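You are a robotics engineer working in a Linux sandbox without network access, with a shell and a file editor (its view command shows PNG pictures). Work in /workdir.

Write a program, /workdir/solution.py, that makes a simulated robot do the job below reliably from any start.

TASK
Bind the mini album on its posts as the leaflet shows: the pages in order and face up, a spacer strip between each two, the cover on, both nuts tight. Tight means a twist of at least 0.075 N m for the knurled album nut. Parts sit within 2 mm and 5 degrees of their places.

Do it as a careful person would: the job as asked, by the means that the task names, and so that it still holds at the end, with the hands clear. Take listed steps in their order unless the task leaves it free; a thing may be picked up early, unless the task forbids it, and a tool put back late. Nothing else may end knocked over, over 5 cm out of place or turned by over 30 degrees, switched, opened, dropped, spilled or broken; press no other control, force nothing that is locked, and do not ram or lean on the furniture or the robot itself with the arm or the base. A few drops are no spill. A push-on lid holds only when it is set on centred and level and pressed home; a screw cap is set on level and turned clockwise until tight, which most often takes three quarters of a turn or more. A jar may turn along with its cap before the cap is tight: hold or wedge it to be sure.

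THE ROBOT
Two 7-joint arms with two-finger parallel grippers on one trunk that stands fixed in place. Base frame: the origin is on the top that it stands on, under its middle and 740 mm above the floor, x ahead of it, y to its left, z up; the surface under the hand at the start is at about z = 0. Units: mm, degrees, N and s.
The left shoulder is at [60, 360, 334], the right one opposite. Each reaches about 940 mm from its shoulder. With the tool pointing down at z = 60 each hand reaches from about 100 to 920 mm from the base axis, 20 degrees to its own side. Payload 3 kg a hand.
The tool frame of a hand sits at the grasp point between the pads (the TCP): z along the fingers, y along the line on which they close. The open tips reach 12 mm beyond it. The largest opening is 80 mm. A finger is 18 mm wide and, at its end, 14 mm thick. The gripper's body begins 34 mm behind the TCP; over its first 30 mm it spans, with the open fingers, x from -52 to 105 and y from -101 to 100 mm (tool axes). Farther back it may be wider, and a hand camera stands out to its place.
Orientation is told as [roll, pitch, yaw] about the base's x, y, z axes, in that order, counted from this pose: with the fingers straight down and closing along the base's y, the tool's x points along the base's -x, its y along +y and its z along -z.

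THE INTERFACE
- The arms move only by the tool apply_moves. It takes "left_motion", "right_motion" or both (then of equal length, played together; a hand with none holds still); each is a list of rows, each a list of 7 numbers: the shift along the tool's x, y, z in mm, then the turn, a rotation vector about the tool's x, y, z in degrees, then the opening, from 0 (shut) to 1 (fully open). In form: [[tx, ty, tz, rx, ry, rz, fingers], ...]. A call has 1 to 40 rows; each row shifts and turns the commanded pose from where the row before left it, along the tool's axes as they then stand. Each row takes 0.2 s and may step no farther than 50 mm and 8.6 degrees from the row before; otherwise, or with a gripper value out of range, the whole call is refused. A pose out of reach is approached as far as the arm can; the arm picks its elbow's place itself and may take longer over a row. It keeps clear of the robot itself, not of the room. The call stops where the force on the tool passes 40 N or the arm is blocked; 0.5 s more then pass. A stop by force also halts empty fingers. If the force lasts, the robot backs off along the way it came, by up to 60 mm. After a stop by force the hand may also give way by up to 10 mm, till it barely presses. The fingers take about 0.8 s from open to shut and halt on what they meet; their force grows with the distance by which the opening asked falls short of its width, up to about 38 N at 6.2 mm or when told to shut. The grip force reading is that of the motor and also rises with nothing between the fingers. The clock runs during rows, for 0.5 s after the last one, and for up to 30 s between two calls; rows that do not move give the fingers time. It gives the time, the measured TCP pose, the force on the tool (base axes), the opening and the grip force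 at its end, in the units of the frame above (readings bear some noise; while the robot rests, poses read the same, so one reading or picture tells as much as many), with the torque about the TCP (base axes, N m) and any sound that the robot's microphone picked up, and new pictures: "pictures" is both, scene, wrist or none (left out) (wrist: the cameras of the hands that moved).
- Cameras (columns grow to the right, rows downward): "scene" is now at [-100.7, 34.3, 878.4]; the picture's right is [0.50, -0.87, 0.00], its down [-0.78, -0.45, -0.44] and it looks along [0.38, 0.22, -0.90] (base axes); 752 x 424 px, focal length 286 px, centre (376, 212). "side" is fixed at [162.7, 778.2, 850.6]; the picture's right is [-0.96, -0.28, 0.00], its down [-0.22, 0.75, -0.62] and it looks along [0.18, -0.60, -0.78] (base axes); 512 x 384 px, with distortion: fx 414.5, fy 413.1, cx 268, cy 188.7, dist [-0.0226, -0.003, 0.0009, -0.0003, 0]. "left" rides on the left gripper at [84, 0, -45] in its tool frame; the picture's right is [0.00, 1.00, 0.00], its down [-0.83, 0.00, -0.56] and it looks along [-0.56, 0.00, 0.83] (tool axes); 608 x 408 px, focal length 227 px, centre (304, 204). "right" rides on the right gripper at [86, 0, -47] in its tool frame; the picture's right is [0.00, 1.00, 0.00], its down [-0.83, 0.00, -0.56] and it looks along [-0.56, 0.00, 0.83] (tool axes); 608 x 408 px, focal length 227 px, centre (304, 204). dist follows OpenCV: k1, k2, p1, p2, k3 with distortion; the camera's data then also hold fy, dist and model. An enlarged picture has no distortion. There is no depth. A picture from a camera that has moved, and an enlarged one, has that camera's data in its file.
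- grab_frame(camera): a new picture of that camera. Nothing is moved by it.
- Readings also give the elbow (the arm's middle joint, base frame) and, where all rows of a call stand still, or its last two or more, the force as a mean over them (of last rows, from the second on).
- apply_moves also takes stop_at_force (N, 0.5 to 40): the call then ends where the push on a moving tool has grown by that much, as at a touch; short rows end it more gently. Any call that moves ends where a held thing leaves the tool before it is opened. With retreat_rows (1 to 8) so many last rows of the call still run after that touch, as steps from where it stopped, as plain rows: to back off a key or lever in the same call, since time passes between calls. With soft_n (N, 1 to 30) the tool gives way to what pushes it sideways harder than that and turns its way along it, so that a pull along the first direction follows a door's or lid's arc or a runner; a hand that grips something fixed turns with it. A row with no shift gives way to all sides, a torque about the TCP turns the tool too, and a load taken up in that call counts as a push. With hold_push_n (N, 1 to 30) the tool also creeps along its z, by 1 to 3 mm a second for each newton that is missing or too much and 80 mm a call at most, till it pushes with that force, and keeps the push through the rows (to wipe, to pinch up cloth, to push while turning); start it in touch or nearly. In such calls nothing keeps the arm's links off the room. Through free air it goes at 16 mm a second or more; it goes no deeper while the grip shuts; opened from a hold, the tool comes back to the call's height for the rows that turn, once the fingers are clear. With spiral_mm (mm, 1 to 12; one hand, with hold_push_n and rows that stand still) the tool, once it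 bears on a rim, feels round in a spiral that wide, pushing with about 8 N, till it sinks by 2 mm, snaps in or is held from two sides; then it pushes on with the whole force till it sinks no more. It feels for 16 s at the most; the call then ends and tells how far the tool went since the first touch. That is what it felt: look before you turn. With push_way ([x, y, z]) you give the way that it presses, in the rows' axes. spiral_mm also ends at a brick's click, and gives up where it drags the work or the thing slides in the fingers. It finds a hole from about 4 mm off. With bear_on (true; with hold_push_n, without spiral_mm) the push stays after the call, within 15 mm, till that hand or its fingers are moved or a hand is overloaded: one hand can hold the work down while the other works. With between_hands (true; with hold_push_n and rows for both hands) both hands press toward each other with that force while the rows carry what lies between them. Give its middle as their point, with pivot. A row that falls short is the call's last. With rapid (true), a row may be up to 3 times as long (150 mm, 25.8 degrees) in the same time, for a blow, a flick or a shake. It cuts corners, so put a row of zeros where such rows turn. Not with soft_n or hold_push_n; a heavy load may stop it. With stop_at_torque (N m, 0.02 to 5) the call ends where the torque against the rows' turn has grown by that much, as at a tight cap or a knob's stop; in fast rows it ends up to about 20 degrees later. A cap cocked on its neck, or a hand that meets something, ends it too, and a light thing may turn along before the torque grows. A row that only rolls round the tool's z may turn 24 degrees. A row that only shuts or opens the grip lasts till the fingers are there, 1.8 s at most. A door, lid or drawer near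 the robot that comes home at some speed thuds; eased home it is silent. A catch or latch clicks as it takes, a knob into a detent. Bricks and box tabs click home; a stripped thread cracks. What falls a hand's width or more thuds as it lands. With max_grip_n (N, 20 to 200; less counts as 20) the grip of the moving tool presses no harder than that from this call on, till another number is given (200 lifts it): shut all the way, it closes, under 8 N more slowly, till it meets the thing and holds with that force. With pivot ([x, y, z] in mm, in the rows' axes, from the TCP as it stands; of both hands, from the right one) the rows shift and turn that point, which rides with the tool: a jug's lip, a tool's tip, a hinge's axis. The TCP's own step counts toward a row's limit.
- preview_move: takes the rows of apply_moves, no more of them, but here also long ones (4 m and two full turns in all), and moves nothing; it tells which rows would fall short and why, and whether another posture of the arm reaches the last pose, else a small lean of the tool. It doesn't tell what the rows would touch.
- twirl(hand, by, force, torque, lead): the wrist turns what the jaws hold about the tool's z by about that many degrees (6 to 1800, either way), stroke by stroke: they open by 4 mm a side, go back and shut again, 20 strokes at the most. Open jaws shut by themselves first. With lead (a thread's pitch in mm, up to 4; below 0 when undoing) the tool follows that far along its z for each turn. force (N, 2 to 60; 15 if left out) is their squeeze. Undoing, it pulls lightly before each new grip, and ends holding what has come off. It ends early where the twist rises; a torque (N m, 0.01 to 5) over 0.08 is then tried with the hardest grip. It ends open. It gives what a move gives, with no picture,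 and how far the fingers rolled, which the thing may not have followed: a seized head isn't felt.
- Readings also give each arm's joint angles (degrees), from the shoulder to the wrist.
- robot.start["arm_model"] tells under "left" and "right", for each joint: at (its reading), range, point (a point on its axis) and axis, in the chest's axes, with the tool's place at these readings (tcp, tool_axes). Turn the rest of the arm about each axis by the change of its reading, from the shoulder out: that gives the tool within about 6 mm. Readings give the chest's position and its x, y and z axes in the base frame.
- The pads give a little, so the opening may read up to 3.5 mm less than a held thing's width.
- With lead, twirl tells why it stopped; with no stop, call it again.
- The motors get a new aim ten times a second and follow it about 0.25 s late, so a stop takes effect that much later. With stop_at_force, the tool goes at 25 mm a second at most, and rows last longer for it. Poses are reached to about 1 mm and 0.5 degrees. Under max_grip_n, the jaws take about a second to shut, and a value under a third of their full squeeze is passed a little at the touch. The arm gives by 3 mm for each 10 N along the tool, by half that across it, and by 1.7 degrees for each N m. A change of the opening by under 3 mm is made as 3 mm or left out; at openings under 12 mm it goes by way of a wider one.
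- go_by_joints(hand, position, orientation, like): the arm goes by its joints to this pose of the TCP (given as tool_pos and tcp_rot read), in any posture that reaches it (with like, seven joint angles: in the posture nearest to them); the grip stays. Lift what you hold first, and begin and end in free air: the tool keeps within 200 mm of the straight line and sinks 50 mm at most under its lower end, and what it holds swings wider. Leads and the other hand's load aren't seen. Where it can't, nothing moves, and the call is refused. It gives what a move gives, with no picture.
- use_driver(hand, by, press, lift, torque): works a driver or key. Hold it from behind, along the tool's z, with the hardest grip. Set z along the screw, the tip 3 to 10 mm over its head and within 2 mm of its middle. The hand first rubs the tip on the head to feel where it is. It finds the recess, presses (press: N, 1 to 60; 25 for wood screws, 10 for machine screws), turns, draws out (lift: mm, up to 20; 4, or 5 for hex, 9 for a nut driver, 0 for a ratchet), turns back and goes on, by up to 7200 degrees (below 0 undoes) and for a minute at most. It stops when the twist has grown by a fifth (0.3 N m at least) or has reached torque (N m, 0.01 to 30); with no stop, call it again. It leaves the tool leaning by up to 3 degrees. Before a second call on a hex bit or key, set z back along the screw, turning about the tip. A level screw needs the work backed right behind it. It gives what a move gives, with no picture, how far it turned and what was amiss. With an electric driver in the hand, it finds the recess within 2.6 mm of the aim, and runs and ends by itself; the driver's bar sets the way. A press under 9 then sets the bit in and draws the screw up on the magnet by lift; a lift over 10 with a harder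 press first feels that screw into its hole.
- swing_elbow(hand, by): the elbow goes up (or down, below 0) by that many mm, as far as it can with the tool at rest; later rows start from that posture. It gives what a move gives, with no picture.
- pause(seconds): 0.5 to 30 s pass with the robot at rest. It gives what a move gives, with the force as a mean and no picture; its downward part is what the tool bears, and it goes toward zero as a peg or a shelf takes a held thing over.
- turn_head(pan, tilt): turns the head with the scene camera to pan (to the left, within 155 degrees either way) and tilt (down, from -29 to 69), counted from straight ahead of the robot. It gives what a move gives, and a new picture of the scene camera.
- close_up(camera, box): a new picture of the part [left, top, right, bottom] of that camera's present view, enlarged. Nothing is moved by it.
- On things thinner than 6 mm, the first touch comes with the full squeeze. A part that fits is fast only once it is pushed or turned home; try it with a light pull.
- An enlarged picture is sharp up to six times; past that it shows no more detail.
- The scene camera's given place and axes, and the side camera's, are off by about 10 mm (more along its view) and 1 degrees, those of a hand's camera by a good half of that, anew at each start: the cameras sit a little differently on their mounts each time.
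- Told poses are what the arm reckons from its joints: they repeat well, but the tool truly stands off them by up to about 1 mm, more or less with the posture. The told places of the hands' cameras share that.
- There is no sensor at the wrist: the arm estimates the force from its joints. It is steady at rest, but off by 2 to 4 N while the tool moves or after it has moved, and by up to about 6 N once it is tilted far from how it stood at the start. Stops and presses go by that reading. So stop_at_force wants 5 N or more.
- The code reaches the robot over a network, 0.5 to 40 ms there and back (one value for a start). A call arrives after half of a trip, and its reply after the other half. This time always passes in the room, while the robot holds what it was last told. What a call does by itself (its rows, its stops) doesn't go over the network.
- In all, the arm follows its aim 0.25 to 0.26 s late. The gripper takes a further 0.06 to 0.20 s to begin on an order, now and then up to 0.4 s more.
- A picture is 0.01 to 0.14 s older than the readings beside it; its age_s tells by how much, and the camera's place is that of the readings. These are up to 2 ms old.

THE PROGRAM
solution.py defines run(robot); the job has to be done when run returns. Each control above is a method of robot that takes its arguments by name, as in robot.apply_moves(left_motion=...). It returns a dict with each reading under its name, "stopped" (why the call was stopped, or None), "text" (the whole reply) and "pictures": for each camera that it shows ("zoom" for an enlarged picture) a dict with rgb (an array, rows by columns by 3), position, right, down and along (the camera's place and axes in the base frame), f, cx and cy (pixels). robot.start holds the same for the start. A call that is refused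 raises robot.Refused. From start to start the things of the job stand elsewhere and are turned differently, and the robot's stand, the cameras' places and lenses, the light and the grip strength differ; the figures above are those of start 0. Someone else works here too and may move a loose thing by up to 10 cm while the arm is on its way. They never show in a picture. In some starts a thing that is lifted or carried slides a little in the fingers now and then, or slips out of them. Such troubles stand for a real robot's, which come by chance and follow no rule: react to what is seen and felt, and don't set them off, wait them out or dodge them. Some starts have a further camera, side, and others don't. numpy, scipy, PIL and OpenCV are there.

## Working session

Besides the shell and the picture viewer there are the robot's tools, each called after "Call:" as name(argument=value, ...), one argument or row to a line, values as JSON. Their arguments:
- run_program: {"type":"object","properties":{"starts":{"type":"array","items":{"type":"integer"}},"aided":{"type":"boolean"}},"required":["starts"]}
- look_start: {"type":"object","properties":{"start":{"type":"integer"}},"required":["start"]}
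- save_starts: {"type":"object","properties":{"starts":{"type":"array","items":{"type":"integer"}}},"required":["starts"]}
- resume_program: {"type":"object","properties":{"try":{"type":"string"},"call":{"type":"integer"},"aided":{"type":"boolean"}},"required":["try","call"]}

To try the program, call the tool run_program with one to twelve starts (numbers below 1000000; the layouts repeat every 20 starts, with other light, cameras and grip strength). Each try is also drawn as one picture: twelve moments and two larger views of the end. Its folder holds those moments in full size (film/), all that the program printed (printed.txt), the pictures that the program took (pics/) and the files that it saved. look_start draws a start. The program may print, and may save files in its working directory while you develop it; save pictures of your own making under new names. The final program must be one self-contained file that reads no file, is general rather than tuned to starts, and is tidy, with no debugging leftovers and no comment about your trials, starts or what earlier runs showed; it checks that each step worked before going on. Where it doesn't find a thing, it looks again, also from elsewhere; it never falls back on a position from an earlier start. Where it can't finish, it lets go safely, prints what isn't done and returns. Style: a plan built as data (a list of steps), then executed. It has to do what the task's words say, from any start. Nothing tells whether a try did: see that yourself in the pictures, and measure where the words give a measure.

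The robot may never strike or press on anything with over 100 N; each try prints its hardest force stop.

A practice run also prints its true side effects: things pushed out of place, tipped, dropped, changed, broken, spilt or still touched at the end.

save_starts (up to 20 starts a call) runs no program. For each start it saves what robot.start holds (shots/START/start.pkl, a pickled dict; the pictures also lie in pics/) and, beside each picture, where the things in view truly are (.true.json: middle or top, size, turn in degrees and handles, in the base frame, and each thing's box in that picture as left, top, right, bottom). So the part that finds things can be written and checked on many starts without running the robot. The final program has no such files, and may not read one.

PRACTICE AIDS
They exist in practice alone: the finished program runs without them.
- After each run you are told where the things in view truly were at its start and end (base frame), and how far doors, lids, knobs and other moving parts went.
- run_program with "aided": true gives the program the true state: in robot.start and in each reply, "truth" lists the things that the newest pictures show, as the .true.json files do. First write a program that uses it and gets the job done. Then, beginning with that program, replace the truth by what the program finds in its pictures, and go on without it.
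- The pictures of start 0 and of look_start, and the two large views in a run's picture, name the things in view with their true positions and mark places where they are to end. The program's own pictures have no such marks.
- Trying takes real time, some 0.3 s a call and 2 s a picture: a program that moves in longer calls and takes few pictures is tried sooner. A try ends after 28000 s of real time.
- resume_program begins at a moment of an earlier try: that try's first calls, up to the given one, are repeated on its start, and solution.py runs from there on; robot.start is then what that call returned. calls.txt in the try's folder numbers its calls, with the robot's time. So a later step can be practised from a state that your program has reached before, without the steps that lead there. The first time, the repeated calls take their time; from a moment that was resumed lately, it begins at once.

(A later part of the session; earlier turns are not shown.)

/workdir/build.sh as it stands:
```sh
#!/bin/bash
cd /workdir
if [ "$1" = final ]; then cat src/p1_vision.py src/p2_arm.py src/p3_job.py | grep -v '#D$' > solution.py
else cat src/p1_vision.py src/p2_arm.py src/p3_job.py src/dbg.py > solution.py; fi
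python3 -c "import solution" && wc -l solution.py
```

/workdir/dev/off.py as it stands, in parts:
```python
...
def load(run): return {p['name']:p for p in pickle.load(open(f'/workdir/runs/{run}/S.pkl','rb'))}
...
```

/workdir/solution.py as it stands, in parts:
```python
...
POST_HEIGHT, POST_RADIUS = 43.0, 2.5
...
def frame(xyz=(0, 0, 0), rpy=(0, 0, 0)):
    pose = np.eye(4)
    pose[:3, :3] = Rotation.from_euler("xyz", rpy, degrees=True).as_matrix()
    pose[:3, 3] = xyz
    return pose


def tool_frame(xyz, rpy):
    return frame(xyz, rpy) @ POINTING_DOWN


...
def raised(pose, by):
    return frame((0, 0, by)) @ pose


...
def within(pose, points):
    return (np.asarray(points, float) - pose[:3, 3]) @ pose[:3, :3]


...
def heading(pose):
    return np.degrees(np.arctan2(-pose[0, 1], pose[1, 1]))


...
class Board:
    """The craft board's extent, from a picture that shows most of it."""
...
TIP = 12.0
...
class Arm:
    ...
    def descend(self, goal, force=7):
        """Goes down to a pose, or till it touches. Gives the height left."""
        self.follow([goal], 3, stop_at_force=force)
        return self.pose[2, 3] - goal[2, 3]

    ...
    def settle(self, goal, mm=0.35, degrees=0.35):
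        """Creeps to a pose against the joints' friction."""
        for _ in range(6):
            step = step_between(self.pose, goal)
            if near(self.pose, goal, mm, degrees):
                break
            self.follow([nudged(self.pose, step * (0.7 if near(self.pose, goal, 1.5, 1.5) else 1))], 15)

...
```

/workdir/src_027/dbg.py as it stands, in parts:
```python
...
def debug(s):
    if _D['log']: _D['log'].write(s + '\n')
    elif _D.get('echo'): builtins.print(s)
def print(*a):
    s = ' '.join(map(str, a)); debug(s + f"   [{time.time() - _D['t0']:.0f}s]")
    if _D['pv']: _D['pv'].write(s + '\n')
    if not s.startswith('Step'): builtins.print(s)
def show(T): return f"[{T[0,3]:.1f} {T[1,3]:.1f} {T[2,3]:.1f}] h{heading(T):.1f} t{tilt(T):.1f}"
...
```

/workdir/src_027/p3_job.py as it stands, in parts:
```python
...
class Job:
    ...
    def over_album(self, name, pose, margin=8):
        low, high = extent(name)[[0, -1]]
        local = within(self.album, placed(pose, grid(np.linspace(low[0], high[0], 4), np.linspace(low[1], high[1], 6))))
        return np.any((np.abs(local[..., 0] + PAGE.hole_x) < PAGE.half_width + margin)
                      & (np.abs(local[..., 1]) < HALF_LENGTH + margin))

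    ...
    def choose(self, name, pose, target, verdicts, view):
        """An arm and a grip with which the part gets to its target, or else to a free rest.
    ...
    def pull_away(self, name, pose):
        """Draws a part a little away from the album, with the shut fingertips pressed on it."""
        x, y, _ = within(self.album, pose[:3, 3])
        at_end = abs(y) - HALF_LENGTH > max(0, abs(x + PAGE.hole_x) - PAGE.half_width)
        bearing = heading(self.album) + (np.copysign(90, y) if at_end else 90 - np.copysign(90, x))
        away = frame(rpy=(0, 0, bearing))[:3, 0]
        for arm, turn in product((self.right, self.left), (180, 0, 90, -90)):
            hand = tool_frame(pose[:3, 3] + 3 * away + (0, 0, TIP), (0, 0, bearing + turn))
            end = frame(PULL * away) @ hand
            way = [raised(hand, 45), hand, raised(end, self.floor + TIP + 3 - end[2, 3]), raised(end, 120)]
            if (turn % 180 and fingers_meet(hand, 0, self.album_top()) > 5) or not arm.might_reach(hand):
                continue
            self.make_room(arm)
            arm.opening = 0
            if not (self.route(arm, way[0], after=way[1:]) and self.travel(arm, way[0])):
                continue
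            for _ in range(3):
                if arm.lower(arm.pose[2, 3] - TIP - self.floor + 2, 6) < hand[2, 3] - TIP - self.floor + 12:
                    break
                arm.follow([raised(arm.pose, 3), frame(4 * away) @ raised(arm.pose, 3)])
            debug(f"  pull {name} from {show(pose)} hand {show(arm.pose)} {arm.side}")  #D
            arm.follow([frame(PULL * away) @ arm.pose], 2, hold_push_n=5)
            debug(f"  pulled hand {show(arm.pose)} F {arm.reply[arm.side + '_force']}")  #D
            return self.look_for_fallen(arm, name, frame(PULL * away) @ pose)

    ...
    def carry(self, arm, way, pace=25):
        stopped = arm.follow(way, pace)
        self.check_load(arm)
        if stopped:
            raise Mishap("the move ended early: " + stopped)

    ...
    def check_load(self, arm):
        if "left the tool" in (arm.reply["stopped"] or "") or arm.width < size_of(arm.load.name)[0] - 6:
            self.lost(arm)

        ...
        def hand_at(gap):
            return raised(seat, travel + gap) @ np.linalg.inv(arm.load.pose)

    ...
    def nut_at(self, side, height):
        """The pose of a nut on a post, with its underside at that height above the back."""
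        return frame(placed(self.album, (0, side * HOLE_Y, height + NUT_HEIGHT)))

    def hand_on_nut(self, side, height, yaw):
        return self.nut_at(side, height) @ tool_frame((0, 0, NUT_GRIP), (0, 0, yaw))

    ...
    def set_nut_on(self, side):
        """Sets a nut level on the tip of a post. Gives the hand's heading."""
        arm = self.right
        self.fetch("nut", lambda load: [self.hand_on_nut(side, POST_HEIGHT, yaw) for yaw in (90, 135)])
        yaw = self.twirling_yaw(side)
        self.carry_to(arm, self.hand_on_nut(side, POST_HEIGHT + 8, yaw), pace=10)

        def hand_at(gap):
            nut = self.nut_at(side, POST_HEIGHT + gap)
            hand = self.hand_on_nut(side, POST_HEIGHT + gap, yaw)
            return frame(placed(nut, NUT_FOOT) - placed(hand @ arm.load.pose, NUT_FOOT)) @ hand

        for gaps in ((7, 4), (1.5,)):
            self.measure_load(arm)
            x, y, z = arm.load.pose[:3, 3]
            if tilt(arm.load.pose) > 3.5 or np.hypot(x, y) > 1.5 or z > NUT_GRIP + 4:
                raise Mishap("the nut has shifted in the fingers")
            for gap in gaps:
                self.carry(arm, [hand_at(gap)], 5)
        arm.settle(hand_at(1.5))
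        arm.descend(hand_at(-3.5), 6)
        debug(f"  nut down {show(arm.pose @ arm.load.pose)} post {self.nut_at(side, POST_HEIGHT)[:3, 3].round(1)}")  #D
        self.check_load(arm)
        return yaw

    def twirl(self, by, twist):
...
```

```bash
cd /workdir && python3 - <<'EOF'
p='src/p3_job.py'; s=open(p).read()
old='''        arm.settle(hand_at(1.5))
        arm.descend(hand_at(-3.5), 6)
        debug(f"  nut down {show(arm.pose @ arm.load.pose)} post {self.nut_at(side, POST_HEIGHT)[:3, 3].round(1)}")  #D
        self.check_load(arm)
        return yaw
'''
new='''        for tries_left in (3, 2, 1, 0):
            arm.settle(hand_at(1.5))
            arm.descend(hand_at(-3.5), 6)
            debug(f"  nut down {show(arm.pose @ arm.load.pose)} post {self.nut_at(side, POST_HEIGHT)[:3, 3].round(1)}")  #D
            self.check_load(arm)
            x, y, _ = within(self.nut_at(side, POST_HEIGHT), (arm.pose @ arm.load.pose)[:3, 3])
            if np.hypot(x, y) < 0.9 or not tries_left:
                return yaw
            self.carry(arm, [raised(arm.pose, 7), hand_at(4), hand_at(1.5)], 3)
'''
assert old in s; s=s.replace(old,new)
old='''        """Sets a nut level on the tip of a post. Gives the hand's heading."""'''
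new='''        """Sets a nut level on the tip of a post, anew if it comes down off centre. Gives the hand's heading."""'''
assert old in s; s=s.replace(old,new)
old="way = [raised(hand, 45), hand, raised(end, self.floor + TIP + 3 - end[2, 3]), raised(end, 120)]"
new="way = [raised(hand, 45), hand, end, raised(end, self.floor + TIP + 3 - end[2, 3]), raised(end, 120)]"
assert old in s; s=s.replace(old,new)
open(p,'w').write(s)
EOF
./build.sh final && cp solution.py dev/cand.py && cp dev/final_027.py solution.py
cat > dev/nutgrid.py <<'EOF'
import sys, pickle, importlib, numpy as np
sys.path[:0] = ['/workdir/dev']
S = importlib.import_module(sys.argv[1])
class Done(Exception): pass
class R:
    Refused = KeyError
    start = pickle.load(open('/workdir/shots/0/start.pkl', 'rb'))
job = S.Job(R())
b = S.Board.__new__(S.Board); b.low, b.high, b.height = np.array([230., -220]), np.array([470., 560]), 6.3; b.middle = (b.low + b.high) / 2
job.board, job.album = b, S.frame((298.5, 170, 11.3))
job.stack = ['blue', 'spacer'] * 4 + ['purple', 'cover']
job.rests = {'nut': [S.frame((380, 130, 6.3)), S.frame((340, -20, 6.3))]}
job.make_room = lambda arm: None
for a in (job.left, job.right):
    a.preview = lambda way: (True, True); a.pose = S.tool_frame((410, -110 * a.outward, 280), (0, 0, -45 * a.outward))
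def travel(arm, goal): raise Done
job.travel = travel
def verdict(pose, side):
    if job.choose('nut', pose, lambda load: [job.hand_on_nut(side, S.POST_HEIGHT, yaw) for yaw in (90, 135)], {}, None): return '.'
    if not job.over_album('nut', pose, margin=55): return 'F'
    try: job.pull_away('nut', pose)
    except Done: return 'p'
    return 'X'
for on, side in (([], -1), ([-1], 1)):
    job.nuts_on = on
    print('nuts on', on, ' y from -130 to 130')
    for x in list(range(-60, 19, 12)) + list(range(19, 75, 4)) + [80, 100, 130, 150, 156, 160, 164]:
        row = ''
        for y in range(-130, 131, 5):
            inside = -55 < x < 18 and abs(y) < 72
            row += '#' if inside else verdict(S.frame((298.5 + x, 170 + y, 18.3)), side)
        print(f'{x:4d} {row}')
EOF
(python3 dev/nutgrid.py final_027 > /tmp/g0.txt &  python3 dev/nutgrid.py cand > /tmp/g1.txt; wait); paste /tmp/g0.txt /tmp/g1.txt
```

```text
1703 solution.py
nuts on []  y from -130 to 130	nuts on []  y from -130 to 130
 -60 .....................................................	 -60 .....................................................
 -48 ............#############################............	 -48 ............#############################............
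 -36 ............#############################............	 -36 ............#############################............
 -24 ............#############################............	 -24 ............#############################............
 -12 ............#############################............	 -12 ............#############################............
   0 ............#############################............	   0 ............#############################............
  12 ............#############################............	  12 ............#############################............
  19 ...............ppppppppppppppppppppppp...............	  19 ...............ppppppppppppppppppppppp...............
  23 .....................................................	  23 .....................................................
  27 .....................................................	  27 .....................................................
  31 .....................................................	  31 .....................................................
  35 .....................................................	  35 .....................................................
  39 .....................................................	  39 .....................................................
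  43 .....................................................	  43 .....................................................
  47 .....................................................	  47 .....................................................
  51 .....................................................	  51 .....................................................
  55 .....................................................	  55 .....................................................
  59 .....................................................	  59 .....................................................
  63 .....................................................	  63 .....................................................
  67 .....................................................	  67 .....................................................
  71 .....................................................	  71 .....................................................
  80 .....................................................	  80 .....................................................
 100 .....................................................	 100 .....................................................
 130 .....................................................	 130 .....................................................
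 150 .....................................................	 150 .....................................................
 156 .....................................................	 156 .....................................................
 160 .....................................................	 160 .....................................................
 164 FFFFFFFFFFFFFFFFFFFFFFFFFFFFFFFFFFFFFFFFFFFFFFFFFFFFF	 164 FFFFFFFFFFFFFFFFFFFFFFFFFFFFFFFFFFFFFFFFFFFFFFFFFFFFF
nuts on [-1]  y from -130 to 130	nuts on [-1]  y from -130 to 130
 -60 .............pppppppppppppppp........................	 -60 .............pppppppppppppppp........................
 -48 ...........X#############################............	 -48 ...........p#############################............
 -36 ........ppXX#############################............	 -36 ........pppp#############################............
 -24 ......ppppXX#############################............	 -24 ......pppppp#############################............
 -12 ......ppppXX#############################............	 -12 ......pppppp#############################............
   0 ......ppppXX#############################............	   0 ......pppppp#############################............
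  12 ......ppppXX#############################............	  12 ......pppppp#############################............
  19 ......ppppXXXXXXXXXXXXXXXXXXXXXXXXXXXX...............	  19 ......ppppppXXXXXXXXXXXXXXXXXXpppppppp...............
  23 ......ppppXXXXXXXXXXXXXXXXXXXXXXXXXXXX...............	  23 ......pppppXXXXXXXXXXXXXXXXXXXpppppppp...............
  27 .......pppXXXXXXXXXXXXXXXXXXXXXXXXXXXX...............	  27 .......pppXXXXXXXXXXXXXXXXXXXppppppppp...............
  31 .......ppXXXXXXXXXXXXXXXXXXXXXpppppppp...............	  31 .......ppppppppppppppppppppppppppppppp...............
  35 ........pXXXXXXXXXXXXXXXXXXXXXppppppp................	  35 ........ppppppppppppppppppppppppppppp................
  39 .........XXXXXXXXXXXXXXXXXXXXXpppppp.................	  39 .........ppppppppppppppppppppppppppp.................
  43 ..........XXXXXXXXXXXXXXXXXpppppppp..................	  43 ..........ppppppppppppppppppppppppp..................
  47 ...........ppppppppppppppppppp.......................	  47 ...........ppppppppppppppppppp.......................
  51 ...........pppppppppppppppp..p.......................	  51 ...........pppppppppppppppp..p.......................
  55 ............ppppppppppppp............................	  55 ............ppppppppppppp............................
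  59 .............ppppppppppp.............................	  59 .............ppppppppppp.............................
  63 .....................................................	  63 .....................................................
  67 .....................................................	  67 .....................................................
  71 .....................................................	  71 .....................................................
  80 .....................................................	  80 .....................................................
 100 .....................................................	 100 .....................................................
 130 .....................................................	 130 .....................................................
 150 .....................................................	 150 .....................................................
 156 .....................................................	 156 .....................................................
 160 .....................................................	 160 .....................................................
 164 FFFFFFFFFFFFFFFFFFFFFFFFFFFFFFFFFFFFFFFFFFFFFFFFFFFFF	 164 FFFFFFFFFFFFFFFFFFFFFFFFFFFFFFFFFFFFFFFFFFFFFFFFFFFFF
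```

```bash
cd /workdir; ls; cat build.sh; wc -l src/*.py; diff -r src src_027 | head -100
```

```text
build.sh
dev
pics
runs
shots
solution.py
src
src_017
src_018
src_019
src_020
src_021
src_022
src_023
src_027
start0
#!/bin/bash
cd /workdir
if [ "$1" = final ]; then cat src/p1_vision.py src/p2_arm.py src/p3_job.py | grep -v '#D$' > solution.py
else cat src/p1_vision.py src/p2_arm.py src/p3_job.py src/dbg.py > solution.py; fi
python3 -c "import solution" && wc -l solution.py
  116 src/dbg.py
  536 src/p1_vision.py
  236 src/p2_arm.py
  972 src/p3_job.py
 1860 total
diff -r src/p3_job.py src_027/p3_job.py
457c457
<             way = [raised(hand, 45), hand, end, raised(end, self.floor + TIP + 3 - end[2, 3]), raised(end, 120)]
---
>             way = [raised(hand, 45), hand, raised(end, self.floor + TIP + 3 - end[2, 3]), raised(end, 120)]
821c821
<         """Sets a nut level on the tip of a post, anew if it comes down off centre. Gives the hand's heading."""
---
>         """Sets a nut level on the tip of a post. Gives the hand's heading."""
839,847c839,843
<         for tries_left in (3, 2, 1, 0):
<             arm.settle(hand_at(1.5))
<             arm.descend(hand_at(-3.5), 6)
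<             debug(f"  nut down {show(arm.pose @ arm.load.pose)} post {self.nut_at(side, POST_HEIGHT)[:3, 3].round(1)}")  #D
<             self.check_load(arm)
<             x, y, _ = within(self.nut_at(side, POST_HEIGHT), (arm.pose @ arm.load.pose)[:3, 3])
<             if np.hypot(x, y) < 0.9 or not tries_left:
<                 return yaw
<             self.carry(arm, [raised(arm.pose, 7), hand_at(4), hand_at(1.5)], 3)
---
>         arm.settle(hand_at(1.5))
>         arm.descend(hand_at(-3.5), 6)
>         debug(f"  nut down {show(arm.pose @ arm.load.pose)} post {self.nut_at(side, POST_HEIGHT)[:3, 3].round(1)}")  #D
>         self.check_load(arm)
>         return yaw
```

```bash
cd /workdir; cat src/p3_job.py
```

```text
# --------------------------------------------------------------------------------- job

Load = namedtuple("Load", "name pose")
Pick = namedtuple("Pick", "key arm grip rest")
LOOK_RISE, PULL = 62.0, 28.0
NUT_GRIP, NUT_FOOT, NUT_CLEARANCE = 4.0, (0, 0, -NUT_HEIGHT), 2 * NUT_RADIUS + 12
# Degrees and N m. Weaker fingers slip before the first twist is reached; the last is still tight.
TWIRLS = [(360, 0.15), (720, 0.15), (720, 0.15), (720, 0.15), (360, 0.15),
          (360, 0.125), (360, 0.125), (360, 0.105), (720, 0.105), (360, 0.105)]
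CALIBRATION_VIEWS = [
    ((0, 0, 70), (0, 0, 90)), ((0, 35, 60), (0, 30, 90)), ((-55, 10, 60), (0, 0, 90)),
    ((50, 10, 60), (0, 0, 90)), ((0, -15, 80), (0, -20, 90)), ((0, -30, 150), (0, 0, 90)),
    ((0, 0, 70), (0, 0, 175)), ((5, 0, 70), (0, 0, 0)), ((0, 0, 70), (0, 0, -90)),
]


def extent(name):
    """The corners of the box around a part, in its own frame."""
    plate = KINDS[name].plate
    if plate is None:
        return corners((-NUT_RADIUS, NUT_RADIUS), (-NUT_RADIUS, NUT_RADIUS), (-NUT_HEIGHT, 0))
    return corners((-plate.half_width, plate.half_width), (-HALF_LENGTH, HALF_LENGTH), (-plate.thickness, 0))


def size_of(name):
    return np.ptp(extent(name), axis=0)


def as_gripped(name, pose):
    """The pose that the hand goes by. A spacer that lies rolled on one edge is taken with upright fingers."""
    if tilt(pose) < 2.5:
        return levelled(pose)
    if name != "spacer":
        return pose
    return raised(pose @ frame(rpy=(0, np.degrees(np.arcsin(pose[2, 0])), 0)), -SPACER.half_width * abs(pose[2, 0]))


def between_pads(name, pose):
    """A part's pose in the tool's axes, centred and squared as the shutting pads leave it."""
    across = pose[:3, 0] if name != "nut" else np.cross(pose[:3, 2], np.cross((0, 1, 0), pose[:3, 2]))
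    turn = np.eye(4)
    turn[:3, :3] = Rotation.from_rotvec(np.cross(across, (0, np.sign(across[1]), 0))).as_matrix()
    pose = turn @ pose
    return frame((0, -pose[1, 3], 0)) @ pose


def body_meets(hand, points):
    """Whether the gripper's body comes down on any of the points."""
    local = within(hand, points[..., None, :])
    low, high = (extreme(HAND.reshape(2, -1, 3), 1) + (0, 0, 1) for extreme in (np.min, np.max))
    return np.any(np.all(local < high, -1) & np.all(local[..., :2] > low[:, :2], -1))


def fingers_meet(hand, opening, points):
    """How far short of that pose the fingers come down on one of the points."""
    local = within(hand, points)
    return np.max(TIP - local[:, 2], where=in_finger(local, opening, 1) & (np.abs(local[:, 0]) < 11), initial=0)


def sight_blocked(hand, spot, points):
    """Whether the hand camera's line of sight to a spot passes under any of the points."""
    gaps = points[:, None] - np.linspace(spot, placed(hand, CAMERA), 20)
    return np.any((np.linalg.norm(gaps[..., :2], axis=-1) < 5) & (gaps[..., 2] > 0))


class Job:
    def __init__(self, robot):
        self.robot = robot
        self.left, self.right = Arm(robot, "left"), Arm(robot, "right")
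        self.overview = None
        self.board = None
        self.album = None
        self.order = None
        self.stack = []
        self.nuts_on = []
        self.known = {name: [] for name in KINDS}
        self.rests = {}
        self.bad_grips = set()

    # ---- getting about

    @property
    def floor(self):
        return self.board.height if self.board else 0.0

    def album_top(self):
        """Points all over the top of the album: on the stack, its trinket, and the posts or their nuts."""
        if self.album is None:
            return np.zeros((0, 3))
        stack = grid(np.linspace(-1, 1, 10) * PAGE.half_width - PAGE.hole_x,
                     np.linspace(-1, 1, 20) * HALF_LENGTH, self.stack_height).reshape(-1, 3)
        stack[:, 2] += TRINKET_HEIGHT * np.all(np.abs(stack[:, :2] - (TRINKET_X, 0)) < TRINKET_RADIUS, 1)
        caps = [circle((0, side * HOLE_Y, self.stack_height + NUT_HEIGHT + 2), NUT_RADIUS, 12) if side in self.nuts_on
                else circle((0, side * HOLE_Y, POST_HEIGHT - 2), POST_RADIUS, 4) for side in (-1, 1)]
        return placed(self.album, np.vstack([stack, np.vstack(caps)[:, :3]]))

    def clear(self, arm, way, load=None, over_album=True):
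        """Whether the hand keeps off the leaflet, the board and the album, and a load from over the album."""
        if self.board is None:
            return True
        album = self.album_top()
        for start, end in zip(way, way[1:]):
            step = step_between(start, end)
            for share in np.linspace(0, 1, 7)[1:]:
                pose = nudged(start, np.r_[0, 0, 0, step[3:] * share])
                pose[:3, 3] += share * (end[:3, 3] - start[:3, 3])
                hand = placed(pose, HAND)
                leaflet = self.board.high[0] + 12 + 0.55 * hand[:, 2]
                if np.any(hand[:, 0] > leaflet) or hand[:, 2].min() < self.floor + 16 or body_meets(pose, album):
                    return False
                if load and not over_album and self.over_album(load.name, pose @ load.pose):
                    return False
        return True

    def over_album(self, name, pose, margin=8):
        low, high = extent(name)[[0, -1]]
        local = within(self.album, placed(pose, grid(np.linspace(low[0], high[0], 4), np.linspace(low[1], high[1], 6))))
        return np.any((np.abs(local[..., 0] + PAGE.hole_x) < PAGE.half_width + margin)
                      & (np.abs(local[..., 1]) < HALF_LENGTH + margin))

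    def route(self, arm, goal, before=(), after=(), load=None):
        """A way to the goal that the arm can go: up, across and down. None if there is none."""
        start = before[-1] if before else arm.pose
        height = self.floor + (66 if load else 80)
        up, over = at_least(start, height), at_least(goal, height)
        if not self.clear(arm, [over, goal, *after]):
            return None
        lane = self.board.middle[0] + 65 if self.board else 400
        ys = up[1, 3], over[1, 3]
        hubs = [[], [np.clip(360 * arm.outward, min(ys), max(ys))], ys]
        turn = wrapped(heading(over) - heading(up))
        turns = [turn] + [turn - np.copysign(360, turn)] * int(abs(turn) > 25)
        ways = [[up, *sweep([up, *(frame((lane, y, max(up[2, 3], over[2, 3]))) for y in hub), over], by), goal]
                for by in turns for hub in hubs]
        ways = [way for way in ways if self.clear(arm, way)]
        if load:
            ways.sort(key=lambda way: not self.clear(arm, way, load, over_album=False))
        for way in ways:
            fine, possible = arm.preview([*before, *way, *after])
            if fine or not possible:
                return way if fine else None
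        return None

    def travel(self, arm, goal):
        """Goes to the goal with an empty hand, if it can. Tells whether it got there."""
        self.make_room(arm)
        way = self.route(arm, goal)
        return way is not None and not arm.follow(way)

    def make_room(self, arm):
        """Parks the other arm, and sees to it that this one starts from a good posture."""
        self.park(self.right if arm is self.left else self.left)
        if arm is self.left and arm.twisted:
            self.park(arm)
        elif arm is self.right and (arm.twisted or arm.parked):
            self.get_ready(arm)

    def get_ready(self, arm):
        """Brings the hand to where the upper arm stands upright, and untwists the arm there."""
        ready = tool_frame((410, -110 * arm.outward, 280), (0, 0, -45 * arm.outward))
        if not arm.parked:
            way = self.route(arm, ready)
            if way is None or arm.follow(way):
                self.lift_clear(arm)
            if arm.twisted:
                arm.raise_elbow()
        if arm.parked or arm.twisted:
            arm.go_by_joints(ready)

    def lift_clear(self, arm):
        """Lifts the hand high enough to go by its joints, aslant where it can't rise straight."""
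        for ahead in (0, 40, 40, 40):
            if arm.pose[2, 3] > self.floor + 150:
                return
            arm.follow([frame((ahead, 0, 0)) @ at_least(arm.pose, self.floor + 170)], 15, stop_at_force=10)
        if arm.pose[2, 3] < self.floor + 150:
            raise Unfinished(f"the {arm.side} hand can't rise from the board")

    def park(self, arm):
        if arm.parked:
            return
        if arm.twisted or arm.pose[2, 3] < 330:
            self.get_ready(arm)
        goal = tool_frame((330, 620 * arm.outward, 300), (0, 0, 45 * arm.outward))
        if not arm.go_by_joints(goal):
            way = self.route(arm, goal)
            if way is None or arm.follow(way):
                raise Unfinished(f"the {arm.side} arm finds no way out of the work area")
        arm.parked = True

    # ---- preparing

    def withdraw_hands(self):
        for arm in (self.left, self.right):
            high = at_least(arm.pose, 350)
            arm.follow([frame((-30, 0, 0)) @ high, frame((min(0, 420 - high[0, 3]), 0, 0)) @ high])
        self.park(self.left)

    def survey(self):
        for y in (120, -50, 280):
            if self.travel(self.right, tool_frame((380, y, 300), (0, 25, 0))):
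                self.overview = self.right.look()
                board = Board(self.overview)
                if board.found:
                    self.board = board
                    self.remember(self.overview, KINDS)
                    debug(f"  board {board.low} {board.high}")  #D
                    if any(self.known[name] for name in PAGE_COLOURS):
                        return
        raise Unfinished("the craft board with the parts was not found")

    def read_leaflet(self):
        x, y = self.board.middle
        for back, aside, height, pitch in ((30, 0, 280, -45), (0, -70, 270, -45), (50, 60, 250, -50), (0, 0, 330, -38)):
            if self.travel(self.right, tool_frame((x + back, min(y + aside, 230), height), (0, pitch, 0))):
                self.order = leaflet_order(self.right.look(), self.board)
                if self.order:
                    print("The leaflet's order:", ", ".join(self.order))
                    return
        raise Unfinished("the leaflet could not be read")

    def calibrate(self, side):
        """Finds how a hand camera sits, by looking at one page from several sides."""
        arm = getattr(self, side)
        handy = np.array([370, 330 if arm is self.left else -20])
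        pages = sorted((name for name in PAGE_COLOURS if self.known[name]),
                       key=lambda name: np.linalg.norm(self.known[name][0][:2, 3] - handy))
        self.make_room(arm)
        for name in (pages[:1] + pages)[:4]:
            views, poses = [], []
            page = self.where(name)
            spot = frame(page[:3, 3])
            for offset, rpy in CALIBRATION_VIEWS:
                if self.travel(arm, spot @ tool_frame(offset, rpy)):
                    view = arm.look(placed(page, extent(name)), margin=12)
                    pose = self.sight(view, name, page, (spot[2, 3] - self.floor,))
                    if pose is not None:
                        views.append(view)
                        poses.append(pose)
            self.known[name] = poses[-1:]
            if len(views) >= 4:
                mount, miss, doubt = solve_mount(views, poses)
                if miss < 1.2 and doubt < 1:
                    arm.mount = mount
                    if arm is self.right:
                        self.overview.mount = mount
                        self.board = Board(self.overview)
                        self.remember(self.overview, KINDS)
                    return
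        raise Unfinished(f"the {side} hand's camera could not be calibrated")

    def find_album(self):
        """The back has the cover's paper; its posts tell it from the cover."""
        for _ in range(2):
            for back in sorted(self.known["cover"], key=lambda pose: hole_contrast(self.overview, COVER, pose)):
                back = turned_toward(levelled(back), np.eye(4))
                views = self.album_views(back @ frame((COVER.hole_x, 0, 0)))
                if len(views) < 2:
                    continue
                starts = [raised(back, rise) for rise in (0, -5, 5, -10, -15)]
                back = levelled(best_fit(views, [plate_outline(COVER, holes=False)], starts,
                                         (8, 8, 8, 0.5, 0.5, 4), (6, 4, 2, 1, 0.6)).pose)
                starts = [back @ frame(rpy=(0, 0, yaw)) @ frame((COVER.hole_x, y, 0))
                          for y in (0, -4, 4, -8, 8) for yaw in (0, 180)]
                posts = best_fit(views, [posts_outline(0)], starts, (3, 4, 0.01, 0.01, 0.01, 3), (3, 2, 1, 0.6), 0.8)
                debug(f"  back {show(back)} posts {show(posts.pose)} s {posts.support:.2f}")  #D
                debug_draw("album", views, [(posts_outline(0), posts.pose), (plate_outline(COVER, False), back)])  #D
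                if posts.support > 0.6:
                    self.album = posts.pose
                    self.board.height = back[2, 3] - BACK_THICKNESS
                    self.forget("cover", back)
                    self.note_rests()
                    return
            self.known["cover"] = []
            self.where("cover")
        raise Unfinished("the album back with its posts was not found")

    def note_rests(self):
        """Where the parts lie at first, others can be laid down later."""
        risers = [frame((*pose[:2, 3], self.floor + RISER_HEIGHT), (0, 0, heading(turned_toward(pose, self.album))))
                  for name in PAGE_COLOURS + ["cover"] for pose in self.known[name]]
        self.rests = {name: risers for name in KINDS}
        self.rests["nut"] = [frame((*pose[:2, 3], self.floor)) for pose in self.known["nut"] + risers]

    # ---- keeping track of the loose parts

    def heights(self, name):
        """Where a stray part's top may be, above the board: on it, half way up the album, or on the stack."""
        top = BACK_THICKNESS + self.stack_height + size_of(name)[2]
        return 6, 20, max(top, 34)

    def may_lie(self, name, pose):
        """Whether a part can lie there: in front of the leaflet, and high up only on the album."""
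        aloft = self.album is not None and pose[2, 3] > self.floor + 30 and not self.over_album(name, pose, 30)
        return pose[0, 3] < self.board.high[0] + 20 and not aloft

    def sightings(self, view, name, expected=None, heights=(10,)):
        """The poses of the loose parts of that kind in a picture, the surest first."""
        found = []
        for height in heights:
            top = TopView(view, self.floor + height, self.board, expected)
            found += top.sightings(name, 8 if name in ("spacer", "nut") else 4)
        poses, bound = [], [self.nut_at(side, self.stack_height) for side in self.nuts_on if name == "nut"]
        for sighting in sorted(found, key=lambda sighting: -sighting.support):
            if self.may_lie(name, sighting.pose) and not any(same_thing(view, sighting.pose, p) for p in bound + poses):
< truncated lines 308-666 >
...         corners((0,), (-HOLE_Y, HOLE_Y), (POST_HEIGHT,))]))
        for x in (-30, 32):
            for y in (0, -20, -40):
                if self.travel(arm, album @ tool_frame((x, y, POST_HEIGHT + 38), (0, 0, 90))):
                    views.append(arm.look(points, margin=8))
                    break
        return views

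    def measure_posts(self, views, height):
        posts = fit(views, posts_outline(height), self.album, (0.7, 0.7, 0.01, 0.01, 0.01, 0.7), (2, 1.2, 0.7, 0.5))
        debug(f"  posts {show(posts.pose)} s {posts.support:.2f}" + truth_of("back", posts.pose))  #D
        if posts.support > 0.45:
            self.album = posts.pose

    def bind(self, name):
        self.persist(lambda: self.try_to_bind(name))
        self.stack.append(name)

    def bind_page(self, number):
        self.bind(self.order[number])

    def try_to_bind(self, name):
        def seated_hand(load):
            seat = self.seat(name)
            seats = [seat, seat @ frame(rpy=(0, 0, 180))] if name == "spacer" else [seat]
            hands = [seat @ np.linalg.inv(load.pose) for seat in seats]
            return [raised(hand, 2) for hand in hands if abs(wrapped(heading(hand) - 90)) < 90]

        self.fetch(name, seated_hand)
        try:
            self.thread(name)
        except Slip:
            if self.top_part(name) is None:
                raise
            self.known[name] = [pose for pose in self.known[name] if not near(pose, self.seat(name), 40)]
        self.check_seated(name)

    def thread(self, name):
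        arm, thickness = self.right, size_of(name)[2]
        seat = self.seat(name)
        if name == "spacer" and abs(wrapped(heading(seat @ np.linalg.inv(arm.load.pose)) - 90)) > 90:
            seat = seat @ frame(rpy=(0, 0, 180))
        travel = POST_HEIGHT - self.stack_height
        holes = corners([KINDS[name].plate.hole_x], (-HOLE_Y, HOLE_Y), [-thickness])

        def hand_at(gap):
            return raised(seat, travel + gap) @ np.linalg.inv(arm.load.pose)

        aside = np.clip(within(self.album, (arm.pose @ arm.load.pose)[:3, 3])[1], -115, 115)
        beside_posts = [frame(self.album[:3, :3] @ (-15, y, 0)) @ hand_at(9) for y in (aside, 0)]
        self.carry_to(arm, hand_at(9), via=beside_posts)
        for _ in range(3):
            self.measure_load(arm)
            if tilt(hand_at(0)) > 8 or not arm.preview([hand_at(6), hand_at(3 - travel)])[0]:
                raise Mishap(f"the {name} has shifted too far in the fingers")
            arm.settle(hand_at(7), 0.8, 0.5)
            for gap in (4, 1.5, -2, -5):
                if arm.descend(hand_at(gap)) > 2:
                    break
                debug(f"  gap {gap} off {step_between(hand_at(gap), arm.pose).round(2)}")  #D
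            self.check_load(arm)
            pose = self.measure_load(arm, enough=0.55)
            ends = within(self.album, placed(pose, holes))
            debug(f"  engaged {ends.round(1).tolist()} F {arm.reply['right_force']}")  #D
            if ends[:, 2].max() < POST_HEIGHT - 3 and np.hypot(ends[:, 0], np.abs(ends[:, 1]) - HOLE_Y).max() < 2.5:
                break
            self.carry(arm, [raised(arm.pose, 14)], 6)
        else:
            raise Mishap(f"the {name}'s holes did not find the posts")
        for radius in (0.7, 1.3, None):
            gap = arm.descend(hand_at(-travel - 1.5)) - 1.5
            debug(f"  lowered gap {gap:.1f} F {arm.reply['right_force']}")  #D
            if gap < 2.5 + TRINKET_HEIGHT * (name == "spacer") or radius is None or arm.width < size_of(name)[0] - 6:
                break
            arm.wiggle(radius)
            debug(f"  wiggled {show(arm.pose)} {arm.reply['text'].split('head pan')[-1]!r}")  #D
        self.let_go(arm)

    def top_part(self, name):
        """How far that part hangs above its seat and how it tilts, or None if it isn't on the posts."""
        plate, views = KINDS[name].plate, self.album_views(self.album)
        seat, spine = self.seat(name), frame((plate.hole_x, 0, 0))
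        starts = [seat @ spine @ frame((0, 0, rise), (0, -droop, 0)) @ np.linalg.inv(spine)
                  for rise, droop in ((0, 0), (4, 0), (5, 6), (10, 12), (18, 15), (26, 15), (12, 0), (30, 0))]
        outline = plate_outline(plate, holes=False)
        pose, share = best_fit(views, [outline], starts, (1, 1, 3, 3, 3, 1), (3, 2, 1, 0.6), 0.8)
        x, y, hang = within(seat @ spine, (pose @ spine)[:3, 3])
        debug(f"  top {name} s {share:.2f} off {np.round([x, y, hang], 2)} tilt {tilt(pose):.1f}" + truth_of(name, pose))  #D
        debug_draw("top_" + name, views, [(outline, pose), (posts_outline(self.stack_height + plate.thickness), self.album)])  #D
        if share < 0.55 or np.hypot(x, y) > 3.5 or not -2 < hang < POST_HEIGHT - self.stack_height - 2:
            return None
        grey = board_grey(self.overview, self.board)
        if (share < 0.8 or hang < -1) and not any(has_colour(view, grey, name, pose) for view in views):
            return None
        self.measure_posts(views, self.stack_height + plate.thickness + max(0, hang))
        return hang, tilt(pose)

    def check_seated(self, name):
        """Makes sure that the part lies on the stack, pressing it down if it hangs.

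        What little gap is left after that, the nuts will close.
        """
        for leeway in (1.8, 1.8, 3.0, 3.0):
            top = self.top_part(name)
            if top and top[0] < leeway and top[1] < 2 * leeway:
                return
            self.press_spine()
        raise Unfinished(f"the {name} does not lie flat on the stack")

    def press_spine(self):
        arm = self.right
        arm.opening = 0
        for y in (0, -15):
            if self.travel(arm, turned_toward(self.album @ frame((6, 0, 0)), np.eye(4))
                           @ tool_frame((0, y, POST_HEIGHT + TIP + 3), (0, 0, 90))):
                arm.lower(POST_HEIGHT + 3 - self.stack_height, 9)
                arm.follow([at_least(arm.pose, self.floor + 80)], 15)
                return

    # ---- the nuts

    def nut_at(self, side, height):
        """The pose of a nut on a post, with its underside at that height above the back."""
        return frame(placed(self.album, (0, side * HOLE_Y, height + NUT_HEIGHT)))

    def hand_on_nut(self, side, height, yaw):
        return self.nut_at(side, height) @ tool_frame((0, 0, NUT_GRIP), (0, 0, yaw))

    def screw_on(self, side):
        self.persist(lambda: self.turn_tight(side, self.set_nut_on(side), POST_HEIGHT - 1))
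        self.nuts_on.append(side)

    def retighten(self, side):
        """Tightening one nut can ease the other."""
        if QUICK: return  #D
        arm = self.right
        arm.opening = NUT_CLEARANCE
        self.make_room(arm)
        yaw = self.twirling_yaw(side)
        if not self.travel(arm, self.hand_on_nut(side, self.stack_height + 15, yaw)):
            raise Unfinished("the way to the nut was blocked")
        arm.descend(self.hand_on_nut(side, self.stack_height, yaw))
        arm.settle(self.hand_on_nut(side, self.stack_height, yaw), 0.5, 0.5)
        self.turn_tight(side, yaw, self.stack_height)

    def twirling_yaw(self, side):
        """A heading of the hand over a post that leaves the wrist room for its strokes."""
        for yaw in (90, 135, 160):
            strokes = [self.hand_on_nut(side, self.stack_height, yaw + by) for by in (0, -50, 0, 30)]
            above = self.hand_on_nut(side, POST_HEIGHT + 8, yaw)
            if self.route(self.right, above, after=strokes, load=self.right.load):
                return yaw
        return 135

    def set_nut_on(self, side):
        """Sets a nut level on the tip of a post, anew if it comes down off centre. Gives the hand's heading."""
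        arm = self.right
        self.fetch("nut", lambda load: [self.hand_on_nut(side, POST_HEIGHT, yaw) for yaw in (90, 135)])
        yaw = self.twirling_yaw(side)
        self.carry_to(arm, self.hand_on_nut(side, POST_HEIGHT + 8, yaw), pace=10)

        def hand_at(gap):
            nut = self.nut_at(side, POST_HEIGHT + gap)
            hand = self.hand_on_nut(side, POST_HEIGHT + gap, yaw)
            return frame(placed(nut, NUT_FOOT) - placed(hand @ arm.load.pose, NUT_FOOT)) @ hand

        for gaps in ((7, 4), (1.5,)):
            self.measure_load(arm)
            x, y, z = arm.load.pose[:3, 3]
            if tilt(arm.load.pose) > 3.5 or np.hypot(x, y) > 1.5 or z > NUT_GRIP + 4:
                raise Mishap("the nut has shifted in the fingers")
            for gap in gaps:
                self.carry(arm, [hand_at(gap)], 5)
        for tries_left in (3, 2, 1, 0):
            arm.settle(hand_at(1.5))
            arm.descend(hand_at(-3.5), 6)
            debug(f"  nut down {show(arm.pose @ arm.load.pose)} post {self.nut_at(side, POST_HEIGHT)[:3, 3].round(1)}")  #D
            self.check_load(arm)
            x, y, _ = within(self.nut_at(side, POST_HEIGHT), (arm.pose @ arm.load.pose)[:3, 3])
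            if np.hypot(x, y) < 0.9 or not tries_left:
                return yaw
            self.carry(arm, [raised(arm.pose, 7), hand_at(4), hand_at(1.5)], 3)

    def twirl(self, by, twist):
        """Turns the nut under the right hand. Tells whether the twist rose, and how far the fingers rolled.

        Where the arm is cramped, the strokes are short, and some headings leave no room for them at all.
        """
        arm, way, rolled = self.right, np.sign(by), 0
        headings = [heading(arm.pose) + change for change in (-15, 12, -30, 25)]
        for _ in range(8):
            stopped = arm.note(self.robot.twirl(hand=arm.side, by=float(by - way * rolled), force=15, torque=twist,
                                                lead=float(way * THREAD_PITCH))) or ""
            arm.opening, arm.load = arm.width, None
            debug(f"  twirl {show(arm.pose)} w {arm.width} {arm.reply['text'].split('head pan')[-1]!r} T {arm.reply['right_ft_torque']}")  #D
            rolled += abs(arm.reply["fingers rolled"])
            if "no room" in stopped:
                arm.jaws(NUT_CLEARANCE)
                if not headings:
                    break
                turned = tool_frame(arm.pose[:3, 3], (0, 0, headings.pop(0)))
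                arm.follow([turned])
                arm.settle(turned, 0.5, 1)
            elif stopped or rolled > abs(by) - 90 or arm.width < 2 * NUT_RADIUS + 1:
                break
        return "rose" in stopped, rolled

    def nut_height(self, side, expected):
        """How high the nut's underside stands above the back, or None if it isn't on its post."""
        arm = self.right
        for rise in (0, 20):
            if rise:
                arm.rise(rise)
            view = arm.look(placed(self.nut_at(side, expected), extent("nut")))
            view.finger_margin = 1.0
            starts = [self.nut_at(side, expected + off) for off in (0, 2, -2, 4)]
            pose, share = best_fit([view], [nut_outline], starts, (1, 1, 3, 4, 4, 1), (2.5, 1.5, 1, 0.6, 0.4), 0.75)
            x, y, z = within(self.album, placed(pose, NUT_FOOT))
            debug(f"  nut s {share:.2f} {x:.1f} {y:.1f} {z:.1f} tilt {tilt(pose):.1f} expected {expected:.1f} stack {self.stack_height}" + truth_of("nut", pose))  #D
            debug_draw("nut", [view], [(nut_outline, pose)])  #D
            if share > 0.5 and np.hypot(x, y - side * HOLE_Y) < 3:
                return z
        return None

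    def turn_tight(self, side, yaw, height):
        """Runs the nut down its post till it bears on the cover and a further twirl can't turn it."""
        arm, jams = self.right, 0
        for by, twist in TWIRLS:
            rose, rolled = self.twirl(by, twist)
            height = self.nut_height(side, max(self.stack_height, height - THREAD_PITCH * rolled / 360))
            if height is None:
                self.look_for_fallen(arm, "nut", self.nut_at(side, self.stack_height))
                raise Mishap("the nut did not take the thread")
            if QUICK: rose, rolled, height = True, 0, self.stack_height  #D
            stalled, down = rose and rolled < 45, height < self.stack_height + 3
            if stalled and down:
                arm.rise(30)
                return
            arm.settle(self.hand_on_nut(side, height, yaw), 0.5, 0.5)
            jams = jams + 1 if stalled else 0
            if jams == 2:
                break
        if down:
            arm.rise(30)
            raise Unfinished("the nut does not come tight")
        self.take_nut_off()
        raise Mishap("the nut does not run down its post")

    def take_nut_off(self):
        arm = self.right
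        for _ in range(6):
            self.twirl(-720, 0.15)
            if arm.width < 2 * NUT_RADIUS + 1:
                arm.opening, arm.load = 0, Load("nut", np.linalg.inv(tool_frame((0, 0, NUT_GRIP), (0, 0, 0))))
                return self.carry(arm, [raised(arm.pose, 12)], 5)
        arm.rise(30)
        raise Unfinished("the nut is jammed on its post")

    def clear_hands(self):
        for arm in (self.left, self.right):
            self.set_aside(arm)
            self.park(arm)


Step = namedtuple("Step", "what action arguments")


def build_plan():
    plan = [
        Step("draw the hands back", Job.withdraw_hands, ()),
        Step("find the board and the parts", Job.survey, ()),
        Step("read the leaflet", Job.read_leaflet, ()),
        Step("calibrate the right camera", Job.calibrate, ("right",)),
        Step("calibrate the left camera", Job.calibrate, ("left",)),
        Step("find the posts", Job.find_album, ()),
    ]
    for number in range(len(PAGE_COLOURS)):
        if number:
            plan.append(Step(f"put on spacer {number}", Job.bind, ("spacer",)))
        plan.append(Step(f"put on page {number + 1}", Job.bind_page, (number,)))
    return plan + [
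        Step("put on the cover", Job.bind, ("cover",)),
        Step("screw the first nut tight", Job.screw_on, (-1,)),
        Step("screw the second nut tight", Job.screw_on, (1,)),
        Step("make sure the first nut is still tight", Job.retighten, (-1,)),
        Step("clear the hands", Job.clear_hands, ()),
    ]


def run(robot):
    if debug_start(robot): return  #D
    job, plan = Job(robot), build_plan()
    for number, step in enumerate(plan):
        if debug_checkpoint(job, number): continue  #D
        print(f"Step {number + 1}: {step.what}")
        debug(f"  t {job.right.reply['time']:.0f} {job.left.reply['time']:.0f}")  #D
        try:
            step.action(job, *step.arguments)
        except (Unfinished, Mishap, robot.Refused) as trouble:
            print("Stopped:", trouble)
            print("Not done:", "; ".join(step.what for step in plan[number:]))
            try:
                job.clear_hands()
            except (Unfinished, Mishap, robot.Refused) as trouble:
                print("The hands could not be cleared:", trouble)
            return
    print("The album is bound.")
```

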